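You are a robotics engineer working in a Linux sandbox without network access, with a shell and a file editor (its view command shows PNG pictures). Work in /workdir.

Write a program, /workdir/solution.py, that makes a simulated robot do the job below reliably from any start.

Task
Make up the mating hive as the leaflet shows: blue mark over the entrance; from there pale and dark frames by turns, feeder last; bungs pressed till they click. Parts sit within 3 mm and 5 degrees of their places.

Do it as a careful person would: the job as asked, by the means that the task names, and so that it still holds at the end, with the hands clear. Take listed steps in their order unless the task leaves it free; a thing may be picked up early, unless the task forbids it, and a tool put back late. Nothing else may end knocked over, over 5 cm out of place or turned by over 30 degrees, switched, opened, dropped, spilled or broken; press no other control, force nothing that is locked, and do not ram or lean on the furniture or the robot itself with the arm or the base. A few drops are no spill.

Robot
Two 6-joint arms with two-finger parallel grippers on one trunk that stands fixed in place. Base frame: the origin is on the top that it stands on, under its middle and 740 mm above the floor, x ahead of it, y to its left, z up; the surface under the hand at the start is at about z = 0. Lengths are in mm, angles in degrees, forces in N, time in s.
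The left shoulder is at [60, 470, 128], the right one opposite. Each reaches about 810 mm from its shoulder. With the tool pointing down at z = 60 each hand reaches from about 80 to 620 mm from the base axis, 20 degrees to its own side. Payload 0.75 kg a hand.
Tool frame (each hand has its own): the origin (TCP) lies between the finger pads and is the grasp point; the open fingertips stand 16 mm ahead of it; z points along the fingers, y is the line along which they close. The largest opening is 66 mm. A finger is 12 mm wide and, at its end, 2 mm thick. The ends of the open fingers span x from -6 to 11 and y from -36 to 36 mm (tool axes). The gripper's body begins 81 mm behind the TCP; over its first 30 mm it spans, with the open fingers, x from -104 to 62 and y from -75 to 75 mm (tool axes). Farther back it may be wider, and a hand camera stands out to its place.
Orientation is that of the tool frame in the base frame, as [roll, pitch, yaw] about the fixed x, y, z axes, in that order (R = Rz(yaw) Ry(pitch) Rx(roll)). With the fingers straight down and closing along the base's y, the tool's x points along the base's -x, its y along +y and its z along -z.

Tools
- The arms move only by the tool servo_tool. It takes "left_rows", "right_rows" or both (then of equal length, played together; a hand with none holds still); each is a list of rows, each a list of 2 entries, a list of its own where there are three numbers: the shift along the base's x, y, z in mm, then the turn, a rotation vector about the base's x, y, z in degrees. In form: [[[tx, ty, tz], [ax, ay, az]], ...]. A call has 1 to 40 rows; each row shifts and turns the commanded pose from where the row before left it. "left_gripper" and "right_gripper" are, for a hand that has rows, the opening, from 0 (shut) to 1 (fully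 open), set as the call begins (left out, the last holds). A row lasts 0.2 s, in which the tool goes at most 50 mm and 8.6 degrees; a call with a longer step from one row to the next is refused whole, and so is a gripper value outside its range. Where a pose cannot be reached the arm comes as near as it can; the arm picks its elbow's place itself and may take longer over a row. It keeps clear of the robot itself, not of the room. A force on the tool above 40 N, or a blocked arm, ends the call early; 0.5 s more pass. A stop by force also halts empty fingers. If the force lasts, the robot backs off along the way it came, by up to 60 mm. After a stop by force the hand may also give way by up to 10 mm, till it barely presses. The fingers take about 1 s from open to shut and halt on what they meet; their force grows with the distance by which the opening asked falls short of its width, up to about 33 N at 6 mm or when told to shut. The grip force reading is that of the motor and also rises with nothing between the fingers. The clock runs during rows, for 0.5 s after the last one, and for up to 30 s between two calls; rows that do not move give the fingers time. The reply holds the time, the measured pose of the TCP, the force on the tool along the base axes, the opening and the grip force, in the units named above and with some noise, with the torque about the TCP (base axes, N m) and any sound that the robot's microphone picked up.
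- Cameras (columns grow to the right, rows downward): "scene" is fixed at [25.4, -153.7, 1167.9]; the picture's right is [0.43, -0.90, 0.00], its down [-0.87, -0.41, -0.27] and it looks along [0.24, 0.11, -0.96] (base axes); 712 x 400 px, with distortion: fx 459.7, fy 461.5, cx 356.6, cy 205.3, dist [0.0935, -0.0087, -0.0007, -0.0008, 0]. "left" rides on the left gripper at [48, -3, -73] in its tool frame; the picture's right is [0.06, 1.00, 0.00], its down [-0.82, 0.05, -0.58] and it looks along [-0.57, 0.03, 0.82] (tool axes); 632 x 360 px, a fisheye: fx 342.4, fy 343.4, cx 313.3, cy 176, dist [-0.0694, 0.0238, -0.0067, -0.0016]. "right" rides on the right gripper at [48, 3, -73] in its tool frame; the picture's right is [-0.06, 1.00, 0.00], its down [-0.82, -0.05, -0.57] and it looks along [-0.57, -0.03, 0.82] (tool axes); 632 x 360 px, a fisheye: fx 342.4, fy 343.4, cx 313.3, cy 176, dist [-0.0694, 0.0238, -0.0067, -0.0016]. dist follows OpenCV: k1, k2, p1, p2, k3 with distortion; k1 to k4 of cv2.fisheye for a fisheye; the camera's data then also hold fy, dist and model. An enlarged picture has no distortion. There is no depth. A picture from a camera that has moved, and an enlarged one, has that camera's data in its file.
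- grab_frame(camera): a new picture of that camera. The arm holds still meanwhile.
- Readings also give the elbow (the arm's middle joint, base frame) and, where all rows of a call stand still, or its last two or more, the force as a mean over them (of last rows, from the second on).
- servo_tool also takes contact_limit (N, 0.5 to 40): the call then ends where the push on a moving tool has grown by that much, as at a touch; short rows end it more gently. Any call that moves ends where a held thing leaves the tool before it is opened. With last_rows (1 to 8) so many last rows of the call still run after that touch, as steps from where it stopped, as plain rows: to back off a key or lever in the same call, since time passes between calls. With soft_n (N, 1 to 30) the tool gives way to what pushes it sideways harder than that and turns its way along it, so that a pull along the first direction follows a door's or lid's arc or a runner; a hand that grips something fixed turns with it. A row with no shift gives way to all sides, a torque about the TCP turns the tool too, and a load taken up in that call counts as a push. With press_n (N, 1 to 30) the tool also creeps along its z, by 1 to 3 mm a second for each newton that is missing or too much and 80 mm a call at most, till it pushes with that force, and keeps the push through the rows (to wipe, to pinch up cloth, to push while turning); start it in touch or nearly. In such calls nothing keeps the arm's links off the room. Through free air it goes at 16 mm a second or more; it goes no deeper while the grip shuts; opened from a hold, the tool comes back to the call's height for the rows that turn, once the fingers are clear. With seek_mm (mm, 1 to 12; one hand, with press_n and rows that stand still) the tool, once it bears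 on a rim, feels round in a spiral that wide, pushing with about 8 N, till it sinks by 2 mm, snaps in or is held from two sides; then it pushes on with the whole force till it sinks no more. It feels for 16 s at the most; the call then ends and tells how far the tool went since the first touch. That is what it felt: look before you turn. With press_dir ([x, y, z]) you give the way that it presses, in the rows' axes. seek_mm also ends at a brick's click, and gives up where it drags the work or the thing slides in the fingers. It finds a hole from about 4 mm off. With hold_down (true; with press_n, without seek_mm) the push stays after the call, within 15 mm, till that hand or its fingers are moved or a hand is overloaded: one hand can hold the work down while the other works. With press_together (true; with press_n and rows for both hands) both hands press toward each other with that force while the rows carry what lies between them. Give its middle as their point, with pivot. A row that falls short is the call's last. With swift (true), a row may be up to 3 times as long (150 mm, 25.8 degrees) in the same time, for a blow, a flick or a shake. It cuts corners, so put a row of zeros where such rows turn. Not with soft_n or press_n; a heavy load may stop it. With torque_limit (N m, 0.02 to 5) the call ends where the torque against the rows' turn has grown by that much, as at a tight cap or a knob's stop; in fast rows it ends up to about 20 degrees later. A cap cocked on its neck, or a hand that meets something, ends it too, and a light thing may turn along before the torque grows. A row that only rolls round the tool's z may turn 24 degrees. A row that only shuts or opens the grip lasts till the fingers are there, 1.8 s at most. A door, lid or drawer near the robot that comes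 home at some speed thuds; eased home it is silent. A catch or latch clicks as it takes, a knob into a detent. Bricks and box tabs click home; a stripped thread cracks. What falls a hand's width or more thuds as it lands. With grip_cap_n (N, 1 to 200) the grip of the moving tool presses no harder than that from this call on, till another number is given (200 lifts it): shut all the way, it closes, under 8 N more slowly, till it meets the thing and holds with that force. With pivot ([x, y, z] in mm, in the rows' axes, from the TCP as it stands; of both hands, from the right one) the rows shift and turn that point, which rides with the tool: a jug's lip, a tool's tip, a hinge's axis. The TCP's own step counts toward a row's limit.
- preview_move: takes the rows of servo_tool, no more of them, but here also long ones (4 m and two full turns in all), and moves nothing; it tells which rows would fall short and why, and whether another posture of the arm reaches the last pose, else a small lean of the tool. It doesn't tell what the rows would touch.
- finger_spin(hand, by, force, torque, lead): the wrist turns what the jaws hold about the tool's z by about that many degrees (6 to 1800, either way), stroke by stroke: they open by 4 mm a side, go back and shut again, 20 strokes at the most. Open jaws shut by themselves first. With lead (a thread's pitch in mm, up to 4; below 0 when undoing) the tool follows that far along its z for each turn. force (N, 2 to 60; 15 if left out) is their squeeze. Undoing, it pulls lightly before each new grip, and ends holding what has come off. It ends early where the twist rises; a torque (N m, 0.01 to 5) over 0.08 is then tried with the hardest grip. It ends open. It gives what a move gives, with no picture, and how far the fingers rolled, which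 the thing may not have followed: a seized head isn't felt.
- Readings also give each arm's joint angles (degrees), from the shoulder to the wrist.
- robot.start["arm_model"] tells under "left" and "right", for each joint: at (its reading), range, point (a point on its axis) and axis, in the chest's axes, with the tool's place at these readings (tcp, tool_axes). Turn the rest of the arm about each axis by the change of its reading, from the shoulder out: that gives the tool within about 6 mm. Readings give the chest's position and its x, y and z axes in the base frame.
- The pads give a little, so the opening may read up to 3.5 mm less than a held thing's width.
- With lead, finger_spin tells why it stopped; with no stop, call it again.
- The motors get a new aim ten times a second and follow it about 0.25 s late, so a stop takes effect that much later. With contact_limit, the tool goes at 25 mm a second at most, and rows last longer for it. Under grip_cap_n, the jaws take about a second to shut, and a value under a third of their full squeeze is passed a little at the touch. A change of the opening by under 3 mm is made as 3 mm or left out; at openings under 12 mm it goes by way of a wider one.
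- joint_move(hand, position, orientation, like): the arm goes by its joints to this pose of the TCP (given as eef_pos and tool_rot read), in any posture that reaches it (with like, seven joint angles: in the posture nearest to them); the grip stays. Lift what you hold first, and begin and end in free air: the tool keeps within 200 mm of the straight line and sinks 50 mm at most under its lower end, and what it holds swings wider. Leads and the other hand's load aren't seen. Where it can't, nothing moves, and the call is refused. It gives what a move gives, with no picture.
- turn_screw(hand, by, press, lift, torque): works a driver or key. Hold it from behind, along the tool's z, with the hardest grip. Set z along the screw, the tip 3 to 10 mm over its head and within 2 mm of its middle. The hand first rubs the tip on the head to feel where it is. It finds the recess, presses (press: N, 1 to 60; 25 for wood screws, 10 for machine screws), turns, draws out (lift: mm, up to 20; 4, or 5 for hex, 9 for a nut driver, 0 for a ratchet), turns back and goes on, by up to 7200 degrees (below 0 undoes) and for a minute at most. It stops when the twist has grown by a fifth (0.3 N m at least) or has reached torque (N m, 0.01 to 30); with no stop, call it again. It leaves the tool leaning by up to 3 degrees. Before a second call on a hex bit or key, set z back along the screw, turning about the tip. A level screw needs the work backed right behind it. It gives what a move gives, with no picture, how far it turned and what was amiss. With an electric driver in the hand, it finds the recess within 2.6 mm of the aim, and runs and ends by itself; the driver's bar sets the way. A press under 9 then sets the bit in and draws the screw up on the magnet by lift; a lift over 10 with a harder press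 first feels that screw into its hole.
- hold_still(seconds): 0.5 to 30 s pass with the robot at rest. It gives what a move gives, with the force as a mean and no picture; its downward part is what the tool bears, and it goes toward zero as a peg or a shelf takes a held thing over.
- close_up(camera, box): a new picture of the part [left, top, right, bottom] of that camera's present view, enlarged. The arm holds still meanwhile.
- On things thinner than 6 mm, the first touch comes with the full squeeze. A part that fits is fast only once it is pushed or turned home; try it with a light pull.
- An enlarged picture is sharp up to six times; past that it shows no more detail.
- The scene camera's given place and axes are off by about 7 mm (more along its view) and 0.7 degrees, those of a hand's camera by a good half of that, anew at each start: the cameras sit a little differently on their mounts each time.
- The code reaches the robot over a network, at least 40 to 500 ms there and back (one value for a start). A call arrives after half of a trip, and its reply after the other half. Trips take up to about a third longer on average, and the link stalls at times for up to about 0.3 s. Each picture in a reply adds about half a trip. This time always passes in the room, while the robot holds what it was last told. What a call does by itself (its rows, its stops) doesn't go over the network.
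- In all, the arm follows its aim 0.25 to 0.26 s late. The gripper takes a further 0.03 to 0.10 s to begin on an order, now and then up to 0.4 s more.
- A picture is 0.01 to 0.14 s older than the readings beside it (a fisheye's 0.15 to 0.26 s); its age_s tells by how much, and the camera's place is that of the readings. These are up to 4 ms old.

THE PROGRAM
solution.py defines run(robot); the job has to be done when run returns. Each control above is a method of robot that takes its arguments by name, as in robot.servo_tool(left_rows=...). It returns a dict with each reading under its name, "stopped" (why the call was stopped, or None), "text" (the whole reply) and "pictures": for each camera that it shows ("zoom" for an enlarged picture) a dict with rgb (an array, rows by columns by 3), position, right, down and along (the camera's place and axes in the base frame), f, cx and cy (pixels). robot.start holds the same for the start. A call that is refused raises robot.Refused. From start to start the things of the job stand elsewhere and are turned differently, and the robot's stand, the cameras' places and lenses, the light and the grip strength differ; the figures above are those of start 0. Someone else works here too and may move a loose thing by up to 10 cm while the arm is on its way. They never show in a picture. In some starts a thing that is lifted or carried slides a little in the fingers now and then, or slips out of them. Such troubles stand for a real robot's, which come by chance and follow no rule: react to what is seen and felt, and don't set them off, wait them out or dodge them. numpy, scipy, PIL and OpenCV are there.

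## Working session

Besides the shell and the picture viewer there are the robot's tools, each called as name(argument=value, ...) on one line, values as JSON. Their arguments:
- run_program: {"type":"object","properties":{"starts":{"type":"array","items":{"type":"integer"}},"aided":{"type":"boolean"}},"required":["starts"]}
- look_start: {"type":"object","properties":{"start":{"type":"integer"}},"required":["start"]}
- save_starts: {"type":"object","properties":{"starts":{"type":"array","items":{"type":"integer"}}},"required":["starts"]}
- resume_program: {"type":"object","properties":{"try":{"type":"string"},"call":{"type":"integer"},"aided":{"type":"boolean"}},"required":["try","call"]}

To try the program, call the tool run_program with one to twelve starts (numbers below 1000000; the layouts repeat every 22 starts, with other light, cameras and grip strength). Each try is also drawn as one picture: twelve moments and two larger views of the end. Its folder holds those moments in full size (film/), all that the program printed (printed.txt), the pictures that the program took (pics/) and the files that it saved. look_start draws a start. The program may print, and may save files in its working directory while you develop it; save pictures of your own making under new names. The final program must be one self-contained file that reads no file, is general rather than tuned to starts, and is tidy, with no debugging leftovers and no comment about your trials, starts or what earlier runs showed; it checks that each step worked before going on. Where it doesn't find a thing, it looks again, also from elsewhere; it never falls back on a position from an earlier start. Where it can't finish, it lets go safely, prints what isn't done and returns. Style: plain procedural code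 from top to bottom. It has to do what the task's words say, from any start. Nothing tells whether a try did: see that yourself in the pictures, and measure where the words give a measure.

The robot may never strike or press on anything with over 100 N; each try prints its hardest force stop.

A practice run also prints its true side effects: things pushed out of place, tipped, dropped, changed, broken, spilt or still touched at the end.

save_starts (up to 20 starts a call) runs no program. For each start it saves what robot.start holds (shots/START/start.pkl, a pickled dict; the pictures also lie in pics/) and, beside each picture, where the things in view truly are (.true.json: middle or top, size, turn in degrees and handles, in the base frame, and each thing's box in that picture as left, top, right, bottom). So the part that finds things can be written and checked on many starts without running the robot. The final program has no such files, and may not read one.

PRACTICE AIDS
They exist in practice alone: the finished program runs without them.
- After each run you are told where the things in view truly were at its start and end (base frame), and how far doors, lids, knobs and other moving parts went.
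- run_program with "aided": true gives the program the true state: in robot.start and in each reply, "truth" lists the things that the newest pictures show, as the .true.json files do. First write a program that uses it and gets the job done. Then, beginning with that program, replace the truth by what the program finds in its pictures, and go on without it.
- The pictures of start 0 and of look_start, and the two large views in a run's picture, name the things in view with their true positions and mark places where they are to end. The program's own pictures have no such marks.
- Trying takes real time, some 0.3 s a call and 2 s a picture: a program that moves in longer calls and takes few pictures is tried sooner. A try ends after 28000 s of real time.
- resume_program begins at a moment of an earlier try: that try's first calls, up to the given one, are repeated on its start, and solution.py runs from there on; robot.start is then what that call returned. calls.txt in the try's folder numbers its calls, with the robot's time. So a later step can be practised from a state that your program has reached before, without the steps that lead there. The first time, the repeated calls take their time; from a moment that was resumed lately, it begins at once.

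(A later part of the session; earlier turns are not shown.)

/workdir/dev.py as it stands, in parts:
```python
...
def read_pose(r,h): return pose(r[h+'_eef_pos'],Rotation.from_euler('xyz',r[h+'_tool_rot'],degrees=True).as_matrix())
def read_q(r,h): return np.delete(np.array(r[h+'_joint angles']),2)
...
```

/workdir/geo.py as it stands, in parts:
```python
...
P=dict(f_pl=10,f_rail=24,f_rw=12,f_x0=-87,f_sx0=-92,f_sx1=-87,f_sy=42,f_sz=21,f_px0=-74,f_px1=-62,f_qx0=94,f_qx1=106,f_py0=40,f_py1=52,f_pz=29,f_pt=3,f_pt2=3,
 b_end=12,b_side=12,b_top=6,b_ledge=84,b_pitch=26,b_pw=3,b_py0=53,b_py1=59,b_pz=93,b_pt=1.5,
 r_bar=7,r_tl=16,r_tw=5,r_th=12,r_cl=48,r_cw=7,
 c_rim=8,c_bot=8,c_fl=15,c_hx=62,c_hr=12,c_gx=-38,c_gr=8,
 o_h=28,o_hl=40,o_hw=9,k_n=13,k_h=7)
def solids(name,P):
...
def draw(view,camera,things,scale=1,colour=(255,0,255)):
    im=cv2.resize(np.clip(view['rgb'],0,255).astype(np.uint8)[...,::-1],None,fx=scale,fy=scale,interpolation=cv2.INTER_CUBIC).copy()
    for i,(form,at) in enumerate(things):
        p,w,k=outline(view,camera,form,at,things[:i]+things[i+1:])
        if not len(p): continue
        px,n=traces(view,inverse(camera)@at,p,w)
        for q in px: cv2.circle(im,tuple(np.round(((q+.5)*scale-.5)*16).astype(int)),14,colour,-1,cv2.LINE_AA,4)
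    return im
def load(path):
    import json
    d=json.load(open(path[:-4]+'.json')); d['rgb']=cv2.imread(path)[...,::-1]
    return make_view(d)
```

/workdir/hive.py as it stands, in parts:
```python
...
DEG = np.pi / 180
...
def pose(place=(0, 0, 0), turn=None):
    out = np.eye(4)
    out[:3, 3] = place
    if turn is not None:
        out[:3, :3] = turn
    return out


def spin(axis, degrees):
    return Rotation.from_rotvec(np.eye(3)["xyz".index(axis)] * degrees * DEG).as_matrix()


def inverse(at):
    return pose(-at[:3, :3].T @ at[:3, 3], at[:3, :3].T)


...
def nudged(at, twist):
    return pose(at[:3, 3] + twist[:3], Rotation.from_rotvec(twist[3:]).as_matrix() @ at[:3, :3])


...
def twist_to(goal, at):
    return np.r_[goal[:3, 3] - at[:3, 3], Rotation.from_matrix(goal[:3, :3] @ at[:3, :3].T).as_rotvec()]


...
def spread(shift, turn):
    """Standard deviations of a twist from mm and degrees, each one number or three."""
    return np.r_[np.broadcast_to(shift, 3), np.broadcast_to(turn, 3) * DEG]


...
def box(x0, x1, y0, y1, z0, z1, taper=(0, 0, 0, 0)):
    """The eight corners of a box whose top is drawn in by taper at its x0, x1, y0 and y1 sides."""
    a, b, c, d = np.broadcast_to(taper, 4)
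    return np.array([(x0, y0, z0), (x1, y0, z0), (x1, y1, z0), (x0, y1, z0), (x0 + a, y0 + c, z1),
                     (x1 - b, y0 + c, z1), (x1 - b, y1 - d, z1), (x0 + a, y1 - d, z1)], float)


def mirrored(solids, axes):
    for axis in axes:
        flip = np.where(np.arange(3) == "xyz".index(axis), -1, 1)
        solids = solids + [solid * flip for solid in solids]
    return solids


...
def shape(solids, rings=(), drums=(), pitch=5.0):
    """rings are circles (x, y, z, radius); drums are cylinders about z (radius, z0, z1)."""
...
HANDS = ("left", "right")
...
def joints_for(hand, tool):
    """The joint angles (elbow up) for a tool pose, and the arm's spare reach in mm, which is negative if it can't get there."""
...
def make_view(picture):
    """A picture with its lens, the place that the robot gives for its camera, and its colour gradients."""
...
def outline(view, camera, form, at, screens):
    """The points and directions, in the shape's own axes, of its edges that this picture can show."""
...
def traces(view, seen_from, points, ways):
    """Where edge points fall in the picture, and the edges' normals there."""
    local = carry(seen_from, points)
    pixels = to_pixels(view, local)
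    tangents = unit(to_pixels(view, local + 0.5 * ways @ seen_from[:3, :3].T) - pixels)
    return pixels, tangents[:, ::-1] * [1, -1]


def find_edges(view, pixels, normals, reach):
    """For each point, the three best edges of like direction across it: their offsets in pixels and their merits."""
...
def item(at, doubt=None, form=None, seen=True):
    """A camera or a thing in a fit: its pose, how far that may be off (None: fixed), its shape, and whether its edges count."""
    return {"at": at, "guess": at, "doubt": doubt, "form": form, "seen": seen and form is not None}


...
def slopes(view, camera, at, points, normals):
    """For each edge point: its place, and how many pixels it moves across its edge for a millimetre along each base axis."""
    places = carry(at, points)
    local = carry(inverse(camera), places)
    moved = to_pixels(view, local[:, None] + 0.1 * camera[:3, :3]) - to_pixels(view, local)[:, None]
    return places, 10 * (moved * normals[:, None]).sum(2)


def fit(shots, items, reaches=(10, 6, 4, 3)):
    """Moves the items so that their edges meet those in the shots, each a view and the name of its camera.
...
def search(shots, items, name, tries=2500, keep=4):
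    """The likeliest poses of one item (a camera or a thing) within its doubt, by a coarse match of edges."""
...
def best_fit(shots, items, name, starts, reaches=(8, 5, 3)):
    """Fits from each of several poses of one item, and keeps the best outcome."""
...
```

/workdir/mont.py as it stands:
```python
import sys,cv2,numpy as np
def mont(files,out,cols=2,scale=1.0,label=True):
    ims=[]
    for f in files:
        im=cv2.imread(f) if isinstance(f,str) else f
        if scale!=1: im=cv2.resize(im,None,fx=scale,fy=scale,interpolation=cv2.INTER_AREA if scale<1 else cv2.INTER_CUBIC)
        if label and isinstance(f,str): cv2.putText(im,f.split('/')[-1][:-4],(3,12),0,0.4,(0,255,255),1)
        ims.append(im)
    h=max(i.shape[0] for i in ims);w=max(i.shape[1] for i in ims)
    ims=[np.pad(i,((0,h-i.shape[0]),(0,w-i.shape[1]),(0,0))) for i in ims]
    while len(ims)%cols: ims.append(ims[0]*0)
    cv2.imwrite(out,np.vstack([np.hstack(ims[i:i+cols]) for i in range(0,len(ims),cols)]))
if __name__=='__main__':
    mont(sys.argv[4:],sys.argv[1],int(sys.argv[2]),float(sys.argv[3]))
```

View /workdir/v/a.png

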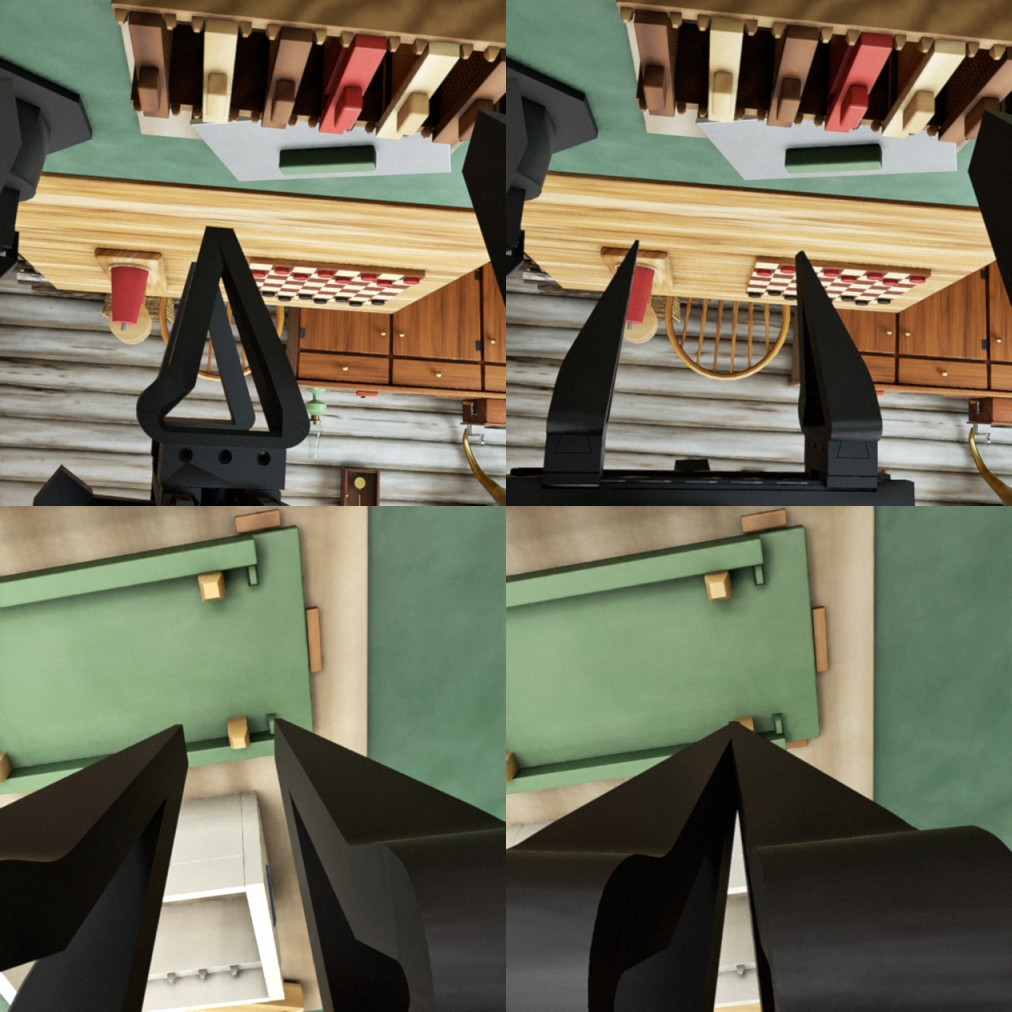

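View /workdir/v/b.png

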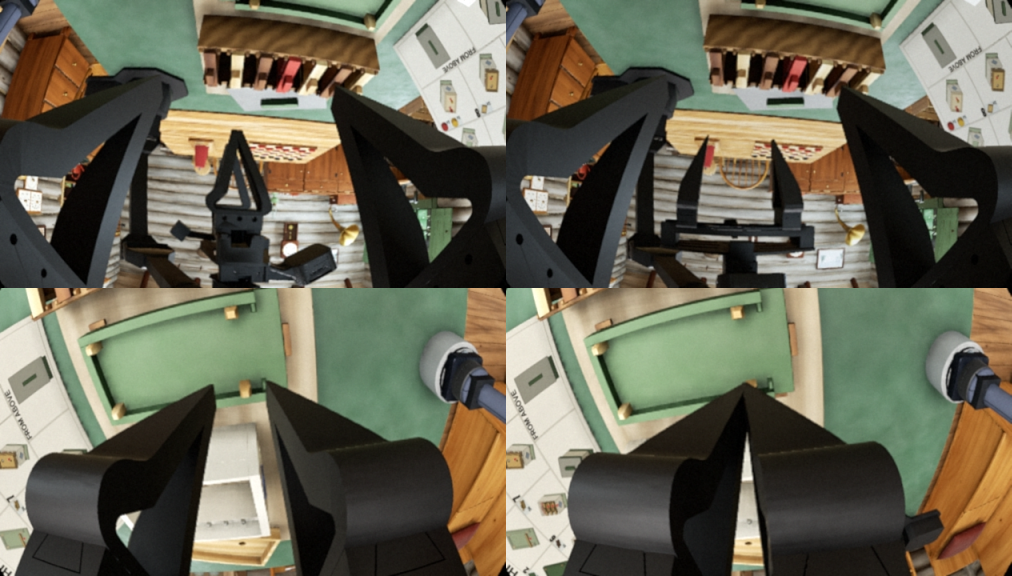

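```bash
cd /workdir; cat >> geo.py <<'E'
P.update(g_xa=-24,g_xb=22,g_t=20,g_ta=-6,g_tb=6,g_tt=2,g_in=0,g_lean=0)
def fingers(P,w):
    g=type('o',(),P); y=w/2+g.g_in
    s=box(g.g_xa,g.g_xb,y+g.g_lean,y+g.g_t,-45,16,(g.g_ta-g.g_xa,g.g_xb-g.g_tb,-g.g_lean,g.g_t-g.g_tt))
    return mirrored([s],'y'),[]
def fscreen(w):
    y=w/2
    return shape(mirrored([box(-27,25,y-1,y+23,-45,17.5,(19.5,17.5,0,19.5)),box(-34,33,y-1,y+24,-72,-38)],'y'))
def pts_of(sol,rings,src):
    s=np.array(sol); i,a,b=src[:,:3].astype(int).T
    p=[s[i,a]+src[:,3:]*(s[i,b]-s[i,a])]
    for x,y,z,r in rings:
        an=np.arange(32)*np.pi/16; p.append(np.c_[x+r*np.cos(an),y+r*np.sin(an),np.full(32,z)])
    return np.concatenate(p)
def bundle(groups,P,keys,reaches,sp=3.0):
    """groups: list of (shots,items); items with 'maker' get their form from P"""
    P0=dict(P)
    for reach in reaches:
        cache={}
        H=np.eye(len(keys))/sp**2; g=np.array([P0[k]-P[k] for k in keys])/sp**2; data=[]
        for shots,items in groups:
            for it in items.values():
                if 'maker' in it:
                    mk=it['maker']
                    if mk not in cache:
                        f=lambda P:mk[0](mk[1],P) if mk[0] is solids else mk[0](P,mk[1])
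                        sol,rg=f(P); form=shape(sol,rg); p0=pts_of(sol,rg,form['sources'])
                        cache[mk]=form,np.stack([(pts_of(*f({**P,k:P[k]+.01}),form['sources'])-p0)/.01 for k in keys],-1)
                    it['form'],it['dp']=cache[mk]; it['seen']=True
            free=[n for n,t in items.items() if t['doubt'] is not None]; slot={n:slice(6*i,6*i+6) for i,n in enumerate(free)}
            A,B,O,M=[],[],[],[]
            for view,cam in shots:
                for n,t in items.items():
                    if not t['seen']: continue
                    pts,ways,k=outline(view,items[cam]['at'],t['form'],t['at'],[(o['form'],o['at']) for kk,o in items.items() if kk!=n and o['form'] is not None and o.get('only',cam)==cam])
                    if not len(pts): continue
                    px,nr=traces(view,inverse(items[cam]['at'])@t['at'],pts,ways); pl,sl=slopes(view,items[cam]['at'],t['at'],pts,nr)
                    row=np.zeros((len(pts),6*len(free)))
                    for key,sg in((n,1),(cam,-1)):
                        if key in slot: row[:,slot[key]]=sg*np.c_[sl,np.cross(pl-items[key]['at'][:3,3],sl)]
                    o,m=find_edges(view,px,nr,reach); A.append(row); O.append(o); M.append(m)
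                    B.append(np.einsum('nk,nkp->np',sl@t['at'][:3,:3],t['dp'][k]) if 'dp' in t else np.zeros((len(pts),len(keys))))
            A,B,O,M=map(np.concatenate,(A,B,O,M)); wd=max(reach/2.5,.8)
            lk=M*np.exp(-.5*(O/wd)**2); W=lk/(lk.sum(1,keepdims=True)+.25)/2; w=W.sum(1); y=(W*O).sum(1)
            F=np.concatenate([items[n]['doubt'] for n in free])**-2.; pull=np.concatenate([twist_to(items[n]['guess'],items[n]['at']) for n in free])
            Ai=np.linalg.inv((A.T*w)@A+np.diag(F)); C=(A.T*w)@B; a=A.T@y+F*pull
            H+=(B.T*w)@B-C.T@Ai@C; g+=B.T@y-C.T@Ai@a; data.append((items,slot,Ai,C,a))
        d=np.linalg.solve(H,g)
        for items,slot,Ai,C,a in data:
            st=Ai@(a-C@d)
            for n in slot: items[n]['at']=nudged(items[n]['at'],st[slot[n]])
        for k,x in zip(keys,d): P[k]+=x
    sg=np.sqrt(np.diag(np.linalg.inv(H)))
    print(', '.join(f'{k}={P[k]:.1f}({s:.1f})' for k,s in zip(keys,sg)))
E
cat > t6.py <<'E'
from geo import *
from dev import *
from mont import mont
np.set_printoptions(suppress=True,linewidth=200)
G=[];tips=[]
for s in range(0,20):
    d=pickle.load(open(f'shots/{s}/start.pkl','rb'))
    for h in HANDS:
        v=make_view(d['pictures'][h]); m=inverse(read_pose(d,h))@v['given']
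        if s<5: print(s,h,m[:3,3].round(1),Rotation.from_matrix(m[:3,:3]).as_rotvec(degrees=True).round(1))
        it={'cam':item(m,spread(2.5,.3)),'f':item(np.eye(4),None,shape(*fingers(P,66)))}; it['f']['maker']=(fingers,66)
        sh=[(v,'cam')]; best_fit(sh,it,'cam',search(sh,it,'cam',800)); G.append((sh,it))
D=pickle.load(open('runs/009_start0/log.pkl','rb'))
L=[l for l in D['log'] if l['tag']=='g']
bundle(G,P,[k for k in P if k[:2]=='g_' and k not in('g_in','g_tb')],(8,8,6,6,6,4,4,4,3,3,3))
tw=np.array([twist_to(it['cam']['at'],it['cam']['guess']) for sh,it in G]); tw[:,3:]/=DEG
print(tw[::2].mean(0).round(2),tw[1::2].mean(0).round(2),tw.std(0).round(2))
mont([draw(sh[0][0],it['cam']['at'],[(it['f']['form'],np.eye(4))]) for sh,it in G[:4]],'v/a.png')
E
timeout 500 python3 t6.py
```

```text
0 left [ 46.8  -3.9 -72.9] [-28.2 -26.4  83.6]
0 right [ 46.9   2.3 -73.2] [-26.9 -28.5  90.2]
1 left [ 47.   -3.8 -73.2] [-28.1 -26.5  83.7]
1 right [ 46.7   2.2 -73.1] [-26.9 -28.5  90.3]
2 left [ 47.   -3.7 -73. ] [-28.1 -26.4  83.5]
2 right [ 47.    2.3 -73.2] [-26.9 -28.5  90.2]
3 left [ 47.2  -3.9 -73.2] [-28.  -26.5  83.5]
3 right [ 46.9   2.3 -73.2] [-26.7 -28.5  90.1]
4 left [ 47.   -4.  -72.9] [-28.1 -26.5  83.6]
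4 right [ 47.    2.3 -73.4] [-26.9 -28.6  90.2]
g_xa=-26.6(0.3), g_xb=19.6(0.1), g_t=22.0(0.2), g_ta=-4.6(0.1), g_tt=-0.7(0.1), g_lean=1.6(0.2)
[-2.46  1.57 -1.34  0.14  0.01 -0.06] [-1.64  0.65 -0.83 -0.06 -0.07 -0.07] [2.84 2.51 2.68 0.27 0.23 0.21]
```

View /workdir/v/a.png

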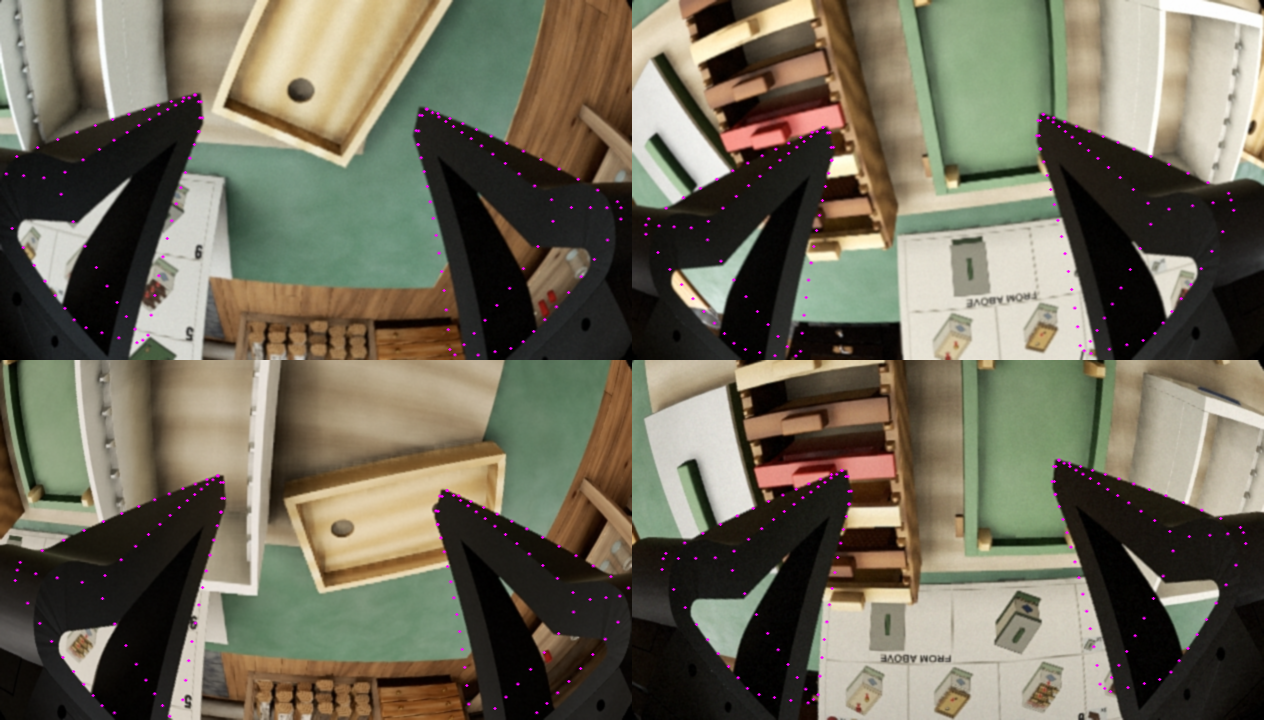

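```bash
cd /workdir; cat >> geo.py <<'E'
P.update(g_xa=-17,g_xb=17,g_t=15,g_lean=1,g_xa2=-17,g_xb2=17,g_t2=15,g_lean2=1,g_ta=-5.5,g_tb=5.5,g_tt=1.5,g_in=0)
def fingers(P,w):
    g=type('o',(),P); y=w/2+g.g_in
    f=lambda xa,xb,t,l: box(xa,xb,y+l,y+t,-20,16,(g.g_ta-xa,xb-g.g_tb,-l,t-g.g_tt))
    return [f(g.g_xa,g.g_xb,g.g_t,g.g_lean),f(g.g_xa2,g.g_xb2,g.g_t2,g.g_lean2)*[1,-1,1]],[]
_shape=shape
def fshape(sol,rg):
    s=_shape(sol,rg)
    if len(sol)==2 and sol[0][4,2]==16:
        keep=np.array([(int(a),int(b)) in((0,4),(2,6),(4,5),(5,6)) for _,a,b,_ in s['sources']])
        s=_shape(sol,rg,pitch=2); keep=np.array([(int(a),int(b)) in((0,4),(2,6),(4,5)) for _,a,b,_ in s['sources']])
        for k in('points','ways','sources'): s[k]=s[k][keep]
        s['planes']=s['planes']+[0,0,0,100]
    return s
shape=fshape
E
cat > t6.py <<'E'
from dev import *
from geo import *
from mont import mont
np.set_printoptions(suppress=True,linewidth=200)
G=[];tips=[]
def fi(w):
    f=item(np.eye(4),None,shape(*fingers(P,w))); f['maker']=(fingers,w); return f
for s in range(0,20):
    d=pickle.load(open(f'shots/{s}/start.pkl','rb'))
    for h in HANDS:
        v=make_view(d['pictures'][h]); m=inverse(read_pose(d,h))@v['given']
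        it={'cam':item(m,spread(2.5,.3)),'f':fi(66)}
        sh=[(v,'cam')]; best_fit(sh,it,'cam',search(sh,it,'cam',800)); G.append((sh,it))
keys=[k for k in P if k[:2]=='g_']
bundle(G,P,[k for k in keys if k not in('g_in',)],(14,14,10,10,8,8,6,6,6,4,4,4,3,3,3))
tw=np.array([twist_to(it['cam']['at'],it['cam']['guess']) for sh,it in G]); tw[:,3:]/=DEG
print(tw[::2].mean(0).round(2),tw[1::2].mean(0).round(2),tw.std(0).round(2),tw[1].round(1))
D=pickle.load(open('runs/009_start0/log.pkl','rb'))
L=[l for l in D['log'] if l['tag']=='g']
ims=[draw(sh[0][0],it['cam']['at'],[(it['f']['form'],np.eye(4))]) for sh,it in G[2:4]]
for l in (L[6],L[9]):
    print(l['read']['right_gripper_width'])
    ims.append(draw(make_view(l['pic']),G[1][1]['cam']['at'],[(fi(l['read']['right_gripper_width'])['form'],np.eye(4))])[200:560])
mont(ims,'v/a.png')
E
timeout 500 python3 t6.py
```

```text
g_xa=-14.6(1.0), g_xb=14.8(0.5), g_t=15.1(1.3), g_ta=-3.2(0.4), g_tb=6.9(0.5), g_tt=1.9(1.1), g_lean=2.9(0.5), g_xa2=-13.8(1.0), g_xb2=14.7(0.5), g_t2=15.7(1.3), g_lean2=2.5(0.5)
[-0.07  0.5  -3.14  0.12 -0.   -0.36] [-0.1   1.36 -2.79 -0.06 -0.07  0.09] [3.02 2.52 4.3  0.26 0.12 0.48] [ 3.7  4.4 -3.4 -0.1 -0.  -0.1]
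19.7
0.0
```

View /workdir/v/a.png

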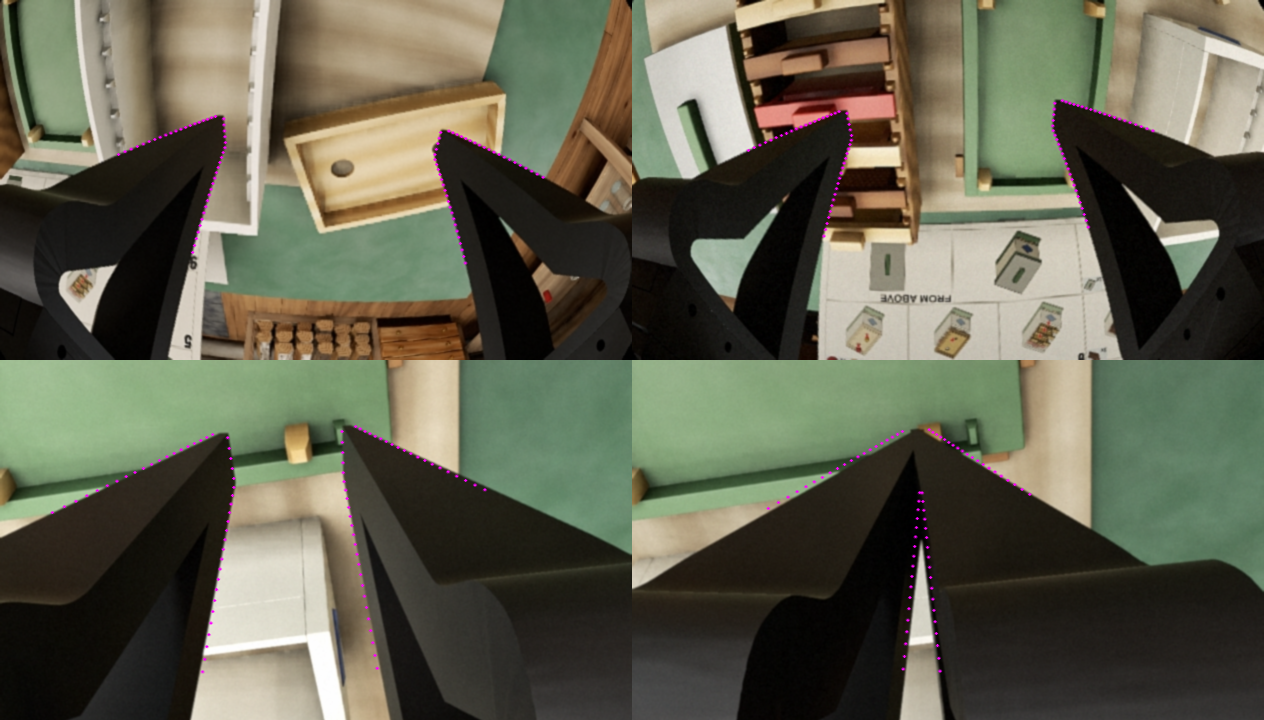

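```bash
cd /workdir; cat >> geo.py <<'E'
P.update(g_xa=-16,g_xb=13.5,g_t=14,g_lean=1.7,g_xa2=-16,g_xb2=13.5,g_t2=14,g_lean2=1.7,g_ta=-5,g_tb=5,g_tt=1.5,g_in=-1.1)
E
sed -i "s/if k not in('g_in',)\],(14,14,10,10,8,8,6,6,6,4,4,4,3,3,3))/if k not in ('g_tt',)],(6,6,6,4,4,4,3,3,3))/; s/,tw\[1\].round(1))/,tw[1].round(1),np.median(tw,0).round(2),tw[:,2].round(), np.round([fit(sh,it,(3,))*0+it['f']['score'] for sh,it in G],2))/" t6.py; timeout 500 python3 t6.py
cat > t7.py <<'E'
from dev import *
from geo import *
from mont import mont
import glob,json
np.set_printoptions(suppress=True,linewidth=200)
P.update(f_pz=30,f_px0=-73,f_px1=-62)
def world():
    w=dict(floor=item(pose((374,-50,9)),spread([.4,.2,.1],[.02,.02,.1])),body=item(pose((405,125,9)),spread([.4,.4,.1],[.02,.02,.1])),cover=item(pose((408,344,9),spin('z',-21)),spread([.5,.5,.1],[.02,.02,.5])),roof=item(pose((398,-426,9),spin('z',21)),spread([.5,.5,.1],[.02,.02,.5])))
    for i in range(7): w[f'f{i}']=item(pose((249+42*i,-225,13)),spread([.3,.3,.4],[.1,.1,.1]))
    w['block']=item(pose((212,174,8),spin('z',72)@spin('x',-8)),spread(1,[2,2,1]))
    for k,t in w.items():
        n='frame' if k[0]=='f' and k!='floor' else k
        t['maker']=(solids,n); t['form']=S[n]; t['seen']=True
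    w['rack']=item(np.eye(4),None,shape([box(228,522,-288,-162,9,78)]),seen=False)
    return w
S={n:shape(*solids(n,P)) for n in('floor','body','frame','cover','roof','block')}
G=[]
def add(pics,doubt,hand=True):
    vs=[make_view(p) if isinstance(p,dict) else load(p) for p in pics]
    w=world(); w['cam']=item(vs[0]['given'],doubt); sh=[(v,'cam') for v in vs]
    best_fit(sh,w,'cam',search(sh,w,'cam',1500))
    if hand:
        w['fing']=item(w['cam']['at']@inverse(MOUNT[hand]),None,fscreen(68),seen=False)
    fit(sh,w,(4,3))
    if w['cam']['score']>.3: G.append((sh,w))
d=pickle.load(open('shots/0/start.pkl','rb')); MOUNT={}
for h in HANDS:
    v=make_view(d['pictures'][h]); m=inverse(read_pose(d,h))@v['given']
    it={'cam':item(m,spread(2.5,.3)),'f':item(np.eye(4),None,shape(*fingers(P,66)))}
    sh=[(v,'cam')]; best_fit(sh,it,'cam',search(sh,it,'cam',800)); MOUNT[h]=it['cam']['at']
if __name__=='__main__':
    L=pickle.load(open('runs/006_start0/log.pkl','rb'))['log']
    for a,b in zip(L[::2],L[1::2]): add([b['pic']],spread(6,3),a['cam'])
    for f in sorted(glob.glob('runs/007_start0/pics/*zoom.png')): add([f],spread(6,3),'right')
    add([f'runs/004_start0/pics/{k:03d}_zoom.png' for k in (8,9,10,11,12)],spread(5,.5),None)
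    print(len(G))
    keys=[k for k in P if k[:2]!='g_']
    bundle(G,P,keys,(8,8,7,6,6,5,5,4,4,3,3,3))
    for sh,w in G:
        for t in w.values(): t.pop('dp',None)
    pickle.dump((P,[[{k:v for k,v in w.items()},[(dict(rgb=np.uint8(v['rgb']),**{k:v[k] for k in('model','dist','f','fy','cx','cy','size')})) for v,_ in sh]] for sh,w in G]),open('geo1.pkl','wb'))
E
time timeout 560 python3 t7.py
```

```text
g_xa=-13.4(1.0), g_xb=15.8(0.5), g_t=15.3(1.2), g_ta=-1.7(0.4), g_tb=8.1(0.4), g_in=-0.9(0.1), g_lean=3.0(0.5), g_xa2=-12.8(1.0), g_xb2=15.7(0.5), g_t2=15.5(1.2), g_lean2=2.6(0.5)
[-0.36  1.35  0.38 -0.02  0.02 -0.11] [-0.22  0.85 -0.06  0.   -0.03 -0.01] [2.88 2.43 3.73 0.21 0.11 0.34] [ 3.6  4.3 -1.2 -0.1  0.  -0.1] [-0.51  1.27 -0.54 -0.03  0.   -0.08] [-1. -1.  2. -5.  2. -1.  5.  6.  7. -2. -4.  2.  3.  4. -5.  6. -8. -2. -2.  1. -3.  5. -2. -0.  2. -4.  9. -2. -3. -2.  5. -0. -0. -2.  5. -3. -4. -3.  1.  1.] [0.9  0.69 0.9  0.78 0.87 0.61 0.88 0.79 0.86 0.61 0.89 0.77 0.93 0.76 0.68 0.94 0.91 0.8  0.6  0.88 0.44 0.86 0.9  0.8  0.91 0.45 0.92 0.78 0.9  0.68 0.89 0.79 0.91 0.81 0.9  0.72 0.9  0.66 0.58
 0.79]
19.7
0.0Traceback (most recent call last):
  File "/workdir/t7.py", line 33, in <module>
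    for a,b in zip(L[::2],L[1::2]): add([b['pic']],spread(6,3),a['cam'])
                                    ~~~^^^^^^^^^^^^^^^^^^^^^^^^^^^^^^^^^
  File "/workdir/t7.py", line 20, in add
    w=world(); w['cam']=item(vs[0]['given'],doubt); sh=[(v,'cam') for v in vs]
  File "/workdir/t7.py", line 14, in world
    w['rack']=item(np.eye(4),None,shape([box(228,522,-288,-162,9,78)]),seen=False)
                                  ~~~~~^^^^^^^^^^^^^^^^^^^^^^^^^^^^^^^
TypeError: fshape() missing 1 required positional argument: 'rg'

real	0m0.638s
user	0m0.723s
sys	0m0.064s
```

```bash
cd /workdir; sed -i 's/^def fshape(sol,rg):/def fshape(sol,rg=()):/' geo.py; cat >> geo.py <<'E'
P.update(g_xa=-13.8,g_xb=15.1,g_t=15.4,g_lean=2.8,g_xa2=-13.8,g_xb2=15.1,g_t2=15.4,g_lean2=2.8,g_ta=-2.4,g_tb=7.4,g_tt=1.5,g_in=-0.9)
E
time timeout 560 python3 t7.py; cat > t8.py <<'E'
from geo import *
from mont import mont
import pickle,sys
P,G=pickle.load(open('geo1.pkl','rb'))
ims=[]
for i,(w,vs) in enumerate(G):
    if str(i) in sys.argv[1:]:
        ims.append(draw(vs[0],w['cam']['at'],[(x['form'],x['at']) for k,x in w.items() if x['form'] is not None]))
mont(ims,'v/a.png',2)
E
python3 t8.py 1 4 5 8
```

```text
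30
f_pl=11.5(0.1), f_rail=26.2(0.1), f_rw=11.5(0.0), f_x0=-93.9(0.1), f_sx0=-93.1(0.1), f_sx1=-89.4(0.1), f_sy=41.3(0.1), f_sz=21.1(0.2), f_px0=-74.5(0.1), f_px1=-62.1(0.1), f_qx0=94.1(0.1), f_qx1=106.4(0.1), f_py0=40.3(0.1), f_py1=52.6(0.1), f_pz=30.8(0.3), f_pt=2.4(0.1), f_pt2=2.3(0.1), b_end=12.0(0.1), b_side=11.7(0.1), b_top=4.9(0.1), b_ledge=74.2(0.2), b_pitch=25.9(0.1), b_pw=0.3(0.2), b_py0=58.2(0.2), b_py1=58.9(0.2), b_pz=89.3(0.4), b_pt=2.2(0.2), r_bar=7.0(3.0), r_tl=15.6(0.0), r_tw=5.7(0.0), r_th=15.5(0.1), r_cl=48.0(3.0), r_cw=7.0(3.0), c_rim=8.1(0.1), c_bot=7.9(0.3), c_fl=12.8(0.2), c_hx=61.9(0.1), c_hr=11.9(0.1), c_gx=-40.1(0.2), c_gr=7.8(0.1), o_h=25.2(0.2), o_hl=44.5(0.1), o_hw=9.5(0.0), k_n=12.2(0.3), k_h=6.9(0.3)
real	0m22.273s
user	0m35.465s
sys	0m1.745s
```

View /workdir/v/a.png

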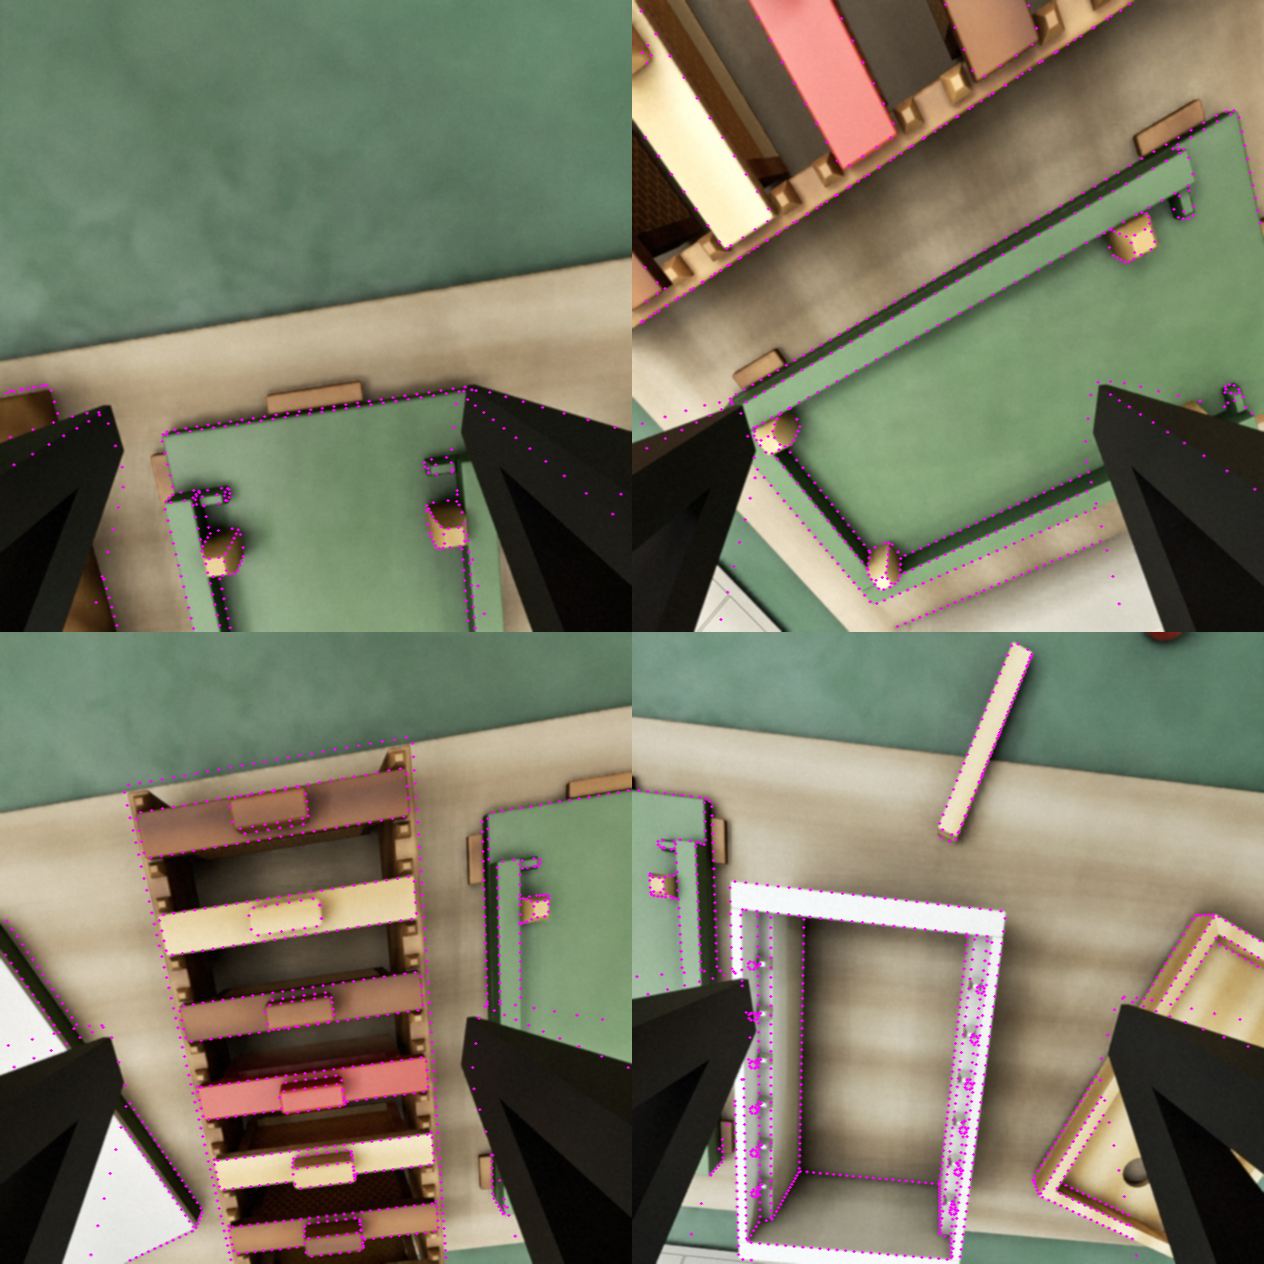

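```bash
cd /workdir; cat >> geo.py <<'E'
P.update(f_pl=12,f_rail=26,f_rw=12,f_x0=-94,f_sx0=-93.5,f_sx1=-88.5,f_sy=41,f_sz=21,f_px0=-74.4,f_px1=-62.3,f_qx0=94.2,f_qx1=106.4,f_py0=40.3,f_py1=52.5,f_pz=30.8,f_pt=2.4,f_pt2=2.4,
 b_top=5,b_ledge=74,b_pw=3,b_py0=53,b_py1=60,b_pz=83,b_pt=1.5,r_tw=5.8,r_th=15.7,c_fl=13,c_gx=-40,o_h=25,o_hl=44.5,o_hw=9.5,k_n=12,
 w_x=160,w_y=440,w_rx=146,w_ry0=53,w_ry1=63,w_rz=74,w_rc=-175)
_solids=solids
def solids(name,P):
    g=type('o',(),P)
    if name=='board':
        return [box(-g.w_x,g.w_x,-g.w_y,g.w_y,0,9)]+[s+[0,g.w_rc,0] for s in mirrored([box(-g.w_rx,g.w_rx,g.w_ry0,g.w_ry1,9,g.w_rz)],'y')],[]
    return _solids(name,P)
E
python3 - <<'E'
s=open('/workdir/t7.py').read()
s=s.replace("P.update(f_pz=30,f_px0=-73,f_px1=-62)\n","")
s=s.replace("    for k,t in w.items():\n        n=","    w['board']=item(pose((375,-50,0)),spread(.05,.01))\n    for k,t in w.items():\n        n=")
s=s.replace("    w['rack']=item(np.eye(4),None,shape([box(228,522,-288,-162,9,78)]),seen=False)\n","")
s=s.replace("'roof','block')}","'roof','block','board')}")
open('/workdir/t7.py','w').write(s)
E
timeout 500 python3 t7.py
cat > t9.py <<'E'
from t7 import *
P.update(pickle.load(open('geo1.pkl','rb'))[0])
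W0=pickle.load(open('geo1.pkl','rb'))[1]
mean={k:nudged(t['guess'],np.median([twist_to(w[k]['at'],t['guess']) for w,_ in W0 ],0)) for k,t in W0[0][0].items() if k not in('cam','fing')}
S.update({n:shape(*solids(n,P)) for n in S})
D=pickle.load(open('runs/009_start0/log.pkl','rb')); out=[]
for l in D['log']:
    if l['tag']=='g': continue
    v=make_view(l['pic']); h=l['cam']; w=world()
    for k in w: w[k]['doubt']=None
    w['cover']['doubt']=w['roof']['doubt']=w['block']['doubt']=spread([.5,.5,.1],[.02,.02,.5])
    w['cam']=item(v['given'],spread(6,3)); sh=[(v,'cam')]
    best_fit(sh,w,'cam',search(sh,w,'cam',1500))
    w['fing']=item(w['cam']['at']@inverse(MOUNT[h]),None,fscreen(68),seen=False); fit(sh,w,(4,3,3))
    out.append(dict(h=h,tag=l['tag'],cam=w['cam']['at'],given=v['given'],score=w['cam']['score'],sigma=w['cam']['sigma'],read=read_pose(l['read'],h),q=read_q(l['read'],h),cmd=l['cmd'][h],mount=MOUNT[h]))
pickle.dump(out,open('err9.pkl','wb'))
E
timeout 500 python3 t9.py; cat > t10.py <<'E'
from dev import *
np.set_printoptions(suppress=True,linewidth=200)
O=pickle.load(open('err9.pkl','rb')); prev=None
for o in O:
    h=o['h']; T=o['cam']@inverse(o['mount']); q=joints_for(h,o['read'])[0]; e=joints_for(h,T)[0]-q
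    print(h[0],o['tag'][:1] or ' ',round(o['score'],2),'q',q.round(),'dq',(q-prev).round(1) if o['tag'] else '','e',e.round(1)); prev=q
E
python3 t10.py | grep -v '^l s' | cut -c1-170
```

```text
30
f_pl=11.6(0.1), f_rail=26.3(0.1), f_rw=11.5(0.0), f_x0=-93.9(0.1), f_sx0=-93.0(0.1), f_sx1=-89.4(0.1), f_sy=41.2(0.1), f_sz=20.9(0.2), f_px0=-74.5(0.1), f_px1=-62.2(0.1), f_qx0=94.1(0.1), f_qx1=106.5(0.1), f_py0=40.3(0.0), f_py1=52.5(0.1), f_pz=30.8(0.3), f_pt=2.4(0.1), f_pt2=2.3(0.1), b_end=11.9(0.1), b_side=11.6(0.1), b_top=5.0(0.1), b_ledge=71.1(0.2), b_pitch=26.1(0.1), b_pw=3.9(0.1), b_py0=53.7(0.1), b_py1=62.8(0.3), b_pz=82.2(2.8), b_pt=3.9(1.0), r_bar=8.1(0.1), r_tl=15.6(0.0), r_tw=5.7(0.0), r_th=15.5(0.1), r_cl=48.1(0.1), r_cw=6.6(0.0), c_rim=8.0(0.1), c_bot=7.9(0.3), c_fl=12.9(0.2), c_hx=61.9(0.1), c_hr=11.9(0.1), c_gx=-40.1(0.2), c_gr=7.9(0.1), o_h=24.8(0.2), o_hl=44.5(0.1), o_hw=9.4(0.0), k_n=12.1(0.3), k_h=6.9(0.3), w_x=159.7(0.0), w_y=440.2(0.2), w_rx=144.7(0.1), w_ry0=53.2(0.0), w_ry1=62.8(0.0), w_rz=72.9(0.1), w_rc=-175.2(0.0)
l   0.63 q [42. 10. 74. 18. 91. 66.] dq  e [ 0.8 -1.3  1.1 -0.2 -1.9  2.3]
l   0.56 q [ 34.  15.  79.  13.  94. -67.] dq  e [ 0.2 -1.2  1.3 -0.  -1.9  1.7]
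l   0.8 q [ 16.  -7. 102.  21.  79.  86.] dq  e [ 0.2 -1.3  0.8  0.2 -1.4  1.9]
l   0.6 q [58. 31. 56. 21. 85. 89.] dq  e [ 0.7 -1.   1.1 -0.1 -2.   2.1]
l   0.69 q [ 45.   3.  90.  -8. 102. -42.] dq  e [ 0.6 -0.9  0.6  0.1 -1.2  2.1]
l   0.66 q [ 51.  19.  55.   6.  90. 124.] dq  e [ 0.8 -0.8  0.6 -0.3 -1.6  2.2]
l   0.55 q [ 31.  -4.  91.   8.  91. -55.] dq  e [ 0.2 -1.3  0.9 -0.1 -1.3  1.8]
l   0.72 q [ 14.  -4. 101.  -1.  94. -25.] dq  e [-0.5 -1.6  1.2  0.4 -1.5  1. ]
l   0.59 q [55. 25. 61.  7. 99. -8.] dq  e [ 0.5 -1.5  2.  -0.  -2.4  2. ]
l   0.69 q [ 46.  20.  75. -13. 102. -91.] dq  e [ 0.3 -0.8  0.6  0.2 -1.4  1.8]
l   0.6 q [ 37.  17.  60.  19. 113.  29.] dq  e [ 0.5 -1.4  1.5 -0.  -2.   2. ]
l   0.61 q [42.  8. 85. 26. 86. 68.] dq  e [ 0.7 -1.1  0.9 -0.2 -1.8  2.3]
r   0.61 q [ 58.  23.  66.  15.  80. 131.] dq  e [-0.3 -0.1 -1.   1.4  0.3  5.1]
r s 0.63 q [ 59.  24.  65.  16.  80. 133.] dq [ 1.   1.  -1.2  0.5 -0.1  2. ] e [-0.2  0.  -0.9  1.3  0.3  5.1]
r s 0.64 q [ 59.  24.  65.  16.  79. 133.] dq [-0.   0.  -0.2  0.1 -0.5 -0. ] e [-0.2  0.  -1.   1.3  0.3  5.2]
r s 0.64 q [ 59.  24.  64.  16.  79. 133.] dq [-0.2  0.1 -0.2 -0.3  0.1 -0.2] e [-0.2 -0.1 -0.7  1.3  0.1  5.1]
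r s 0.6 q [ 58.  24.  65.  15.  79. 133.] dq [-0.9 -0.1  0.5 -0.2 -0.5  0. ] e [-0.3 -0.  -1.   1.3  0.3  5.1]
r s 0.6 q [ 58.  24.  66.  15.  79. 133.] dq [-0.   0.1  0.7 -0.8  0.2  0.4] e [-0.2 -0.1 -0.8  1.3  0.2  5.1]
r s 0.61 q [ 58.  24.  66.  16.  79. 134.] dq [-0.4 -0.  -0.   1.7 -0.1  0.7] e [-0.3 -0.2 -0.7  1.3  0.1  5.1]
r s 0.62 q [ 57.  24.  67.  16.  79. 134.] dq [-0.6 -0.   1.2 -0.7 -0.4  0.3] e [-0.3 -0.  -1.   1.5  0.3  5.1]
r s 0.62 q [ 57.  24.  67.  16.  79. 134.] dq [ 0.   0.   0.2 -0.  -0.1  0.1] e [-0.3  0.  -1.1  1.4  0.3  5.1]
r   0.62 q [44. 33. 49. 20. 89. 81.] dq  e [-0.1 -0.3 -0.4  1.1 -0.   5.4]
r   0.63 q [ 56.  33.  45.  -4. 118.  -2.] dq  e [-0.  -1.1  1.   1.1 -0.8  5.2]
r   0.59 q [ 38.   5.  84.   5. 113. -25.] dq  e [-0.2 -0.6 -0.1  1.1 -0.2  5. ]
r   0.62 q [ 55.  15.  68.  -7.  98. 101.] dq  e [ 0.2 -0.1 -0.7  1.1  0.1  5.3]
r s 0.61 q [ 56.  15.  68.  -7.  98. 102.] dq [ 1.3 -0.   0.1 -0.3 -0.1  0.9] e [ 0.2 -0.1 -0.8  1.1  0.1  5.3]
r s 0.61 q [ 56.  15.  68.  -7.  98. 102.] dq [ 0.  -0.   0.   0.   0.1  0. ] e [ 0.2  0.  -0.8  1.1  0.2  5.3]
r s 0.61 q [ 56.  15.  68.  -7.  98. 102.] dq [-0.   0.1 -0.1  0.1  0.1 -0. ] e [ 0.2 -0.  -0.8  1.1  0.1  5.3]
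r s 0.6 q [ 57.  15.  69.  -9.  98. 103.] dq [ 1.3  0.   1.3 -1.4 -0.1  0.6] e [ 0.2 -0.1 -0.7  1.1  0.1  5.3]
r s 0.61 q [ 56.  15.  70.  -8.  98. 103.] dq [-0.9 -0.1  0.6  0.5 -0.2  0.2] e [ 0.2 -0.  -0.7  1.1  0.1  5.3]
r s 0.61 q [ 56.  15.  70.  -8.  99. 103.] dq [-0.5 -0.4  0.2 -0.1  1.   0.2] e [ 0.2 -0.  -0.7  1.1  0.1  5.4]
r s 0.61 q [ 56.  15.  70.  -9.  99. 104.] dq [-0.  -0.  -0.  -0.2  0.4  0.5] e [ 0.2 -0.  -0.7  1.1  0.1  5.3]
r s 0.61 q [ 56.  15.  69.  -9.  99. 104.] dq [-0.1  0.  -0.3 -0.   0.2 -0. ] e [ 0.2 -0.  -0.8  1.2  0.1  5.2]
r   0.64 q [15.  1. 98.  3. 96. 43.] dq  e [ 0.  -0.6 -0.1  1.   0.   5.2]
r   0.62 q [ 67.  22.  67.  -8. 107.  -2.] dq  e [ 0.1 -0.7  0.1  1.1 -0.2  5.2]
r   0.64 q [ 43.  30.  53.   7. 100.  10.] dq  e [-0.1 -1.4  1.5  1.1 -1.1  5. ]
r   0.65 q [ 52.  25.  62.   4. 104.   6.] dq  e [-0.  -1.1  0.9  1.1 -0.8  5.1]
r s 0.64 q [ 52.  25.  63.   4. 105.   5.] dq [ 0.5 -0.1  0.2 -0.2  0.5 -0.9] e [ 0.  -1.   0.7  1.  -0.7  5.1]
r s 0.64 q [ 52.  25.  61.   2. 105.   5.] dq [ 0.   0.1 -1.3 -2.2 -0.  -0. ] e [ 0.  -1.   0.8  1.1 -0.7  5.1]
r s 0.63 q [ 53.  25.  62.   2. 105.   5.] dq [ 0.9 -0.   0.6 -0.   0.3 -0. ] e [ 0.  -1.   0.7  1.1 -0.7  5.2]
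r s 0.65 q [ 54.  27.  62.   0. 107.   4.] dq [ 1.1  2.8  0.3 -1.2  1.8 -0.9] e [ 0.  -1.   0.7  1.1 -0.7  5.1]
r s 0.64 q [ 54.  27.  62.   1. 107.   4.] dq [ 0.   0.1 -0.2  0.6  0.4 -0.4] e [-0.  -1.1  0.8  1.1 -0.8  5.1]
r s 0.64 q [ 54.  28.  62.   1. 107.   3.] dq [-0.1  0.1 -0.  -0.2 -0.1 -0.6] e [-0.  -1.   0.7  1.1 -0.7  5.1]
r s 0.65 q [ 54.  28.  62.   1. 108.   3.] dq [ 0.   0.  -0.1 -0.1  0.4  0.4] e [-0.  -1.   0.7  1.2 -0.7  5.1]
r s 0.65 q [ 54.  28.  62.   3. 108.   1.] dq [-0.5 -0.   0.1  1.8  0.6 -2.5] e [-0.  -1.   0.6  1.1 -0.6  5.1]
r   0.58 q [ 54. -17. 110.  -3.  89.   0.] dq  e [ 0.2 -0.8 -0.3  1.1  0.2  5.3]
r   0.61 q [ 46.   9.  72. -25. 108. -48.] dq  e [-0.1 -0.8  0.4  1.2 -0.4  5. ]
r   0.63 q [ 18.  -0.  98.  -2. 100.  29.] dq  e [ 0.  -0.8  0.1  1.  -0.1  5.2]
```

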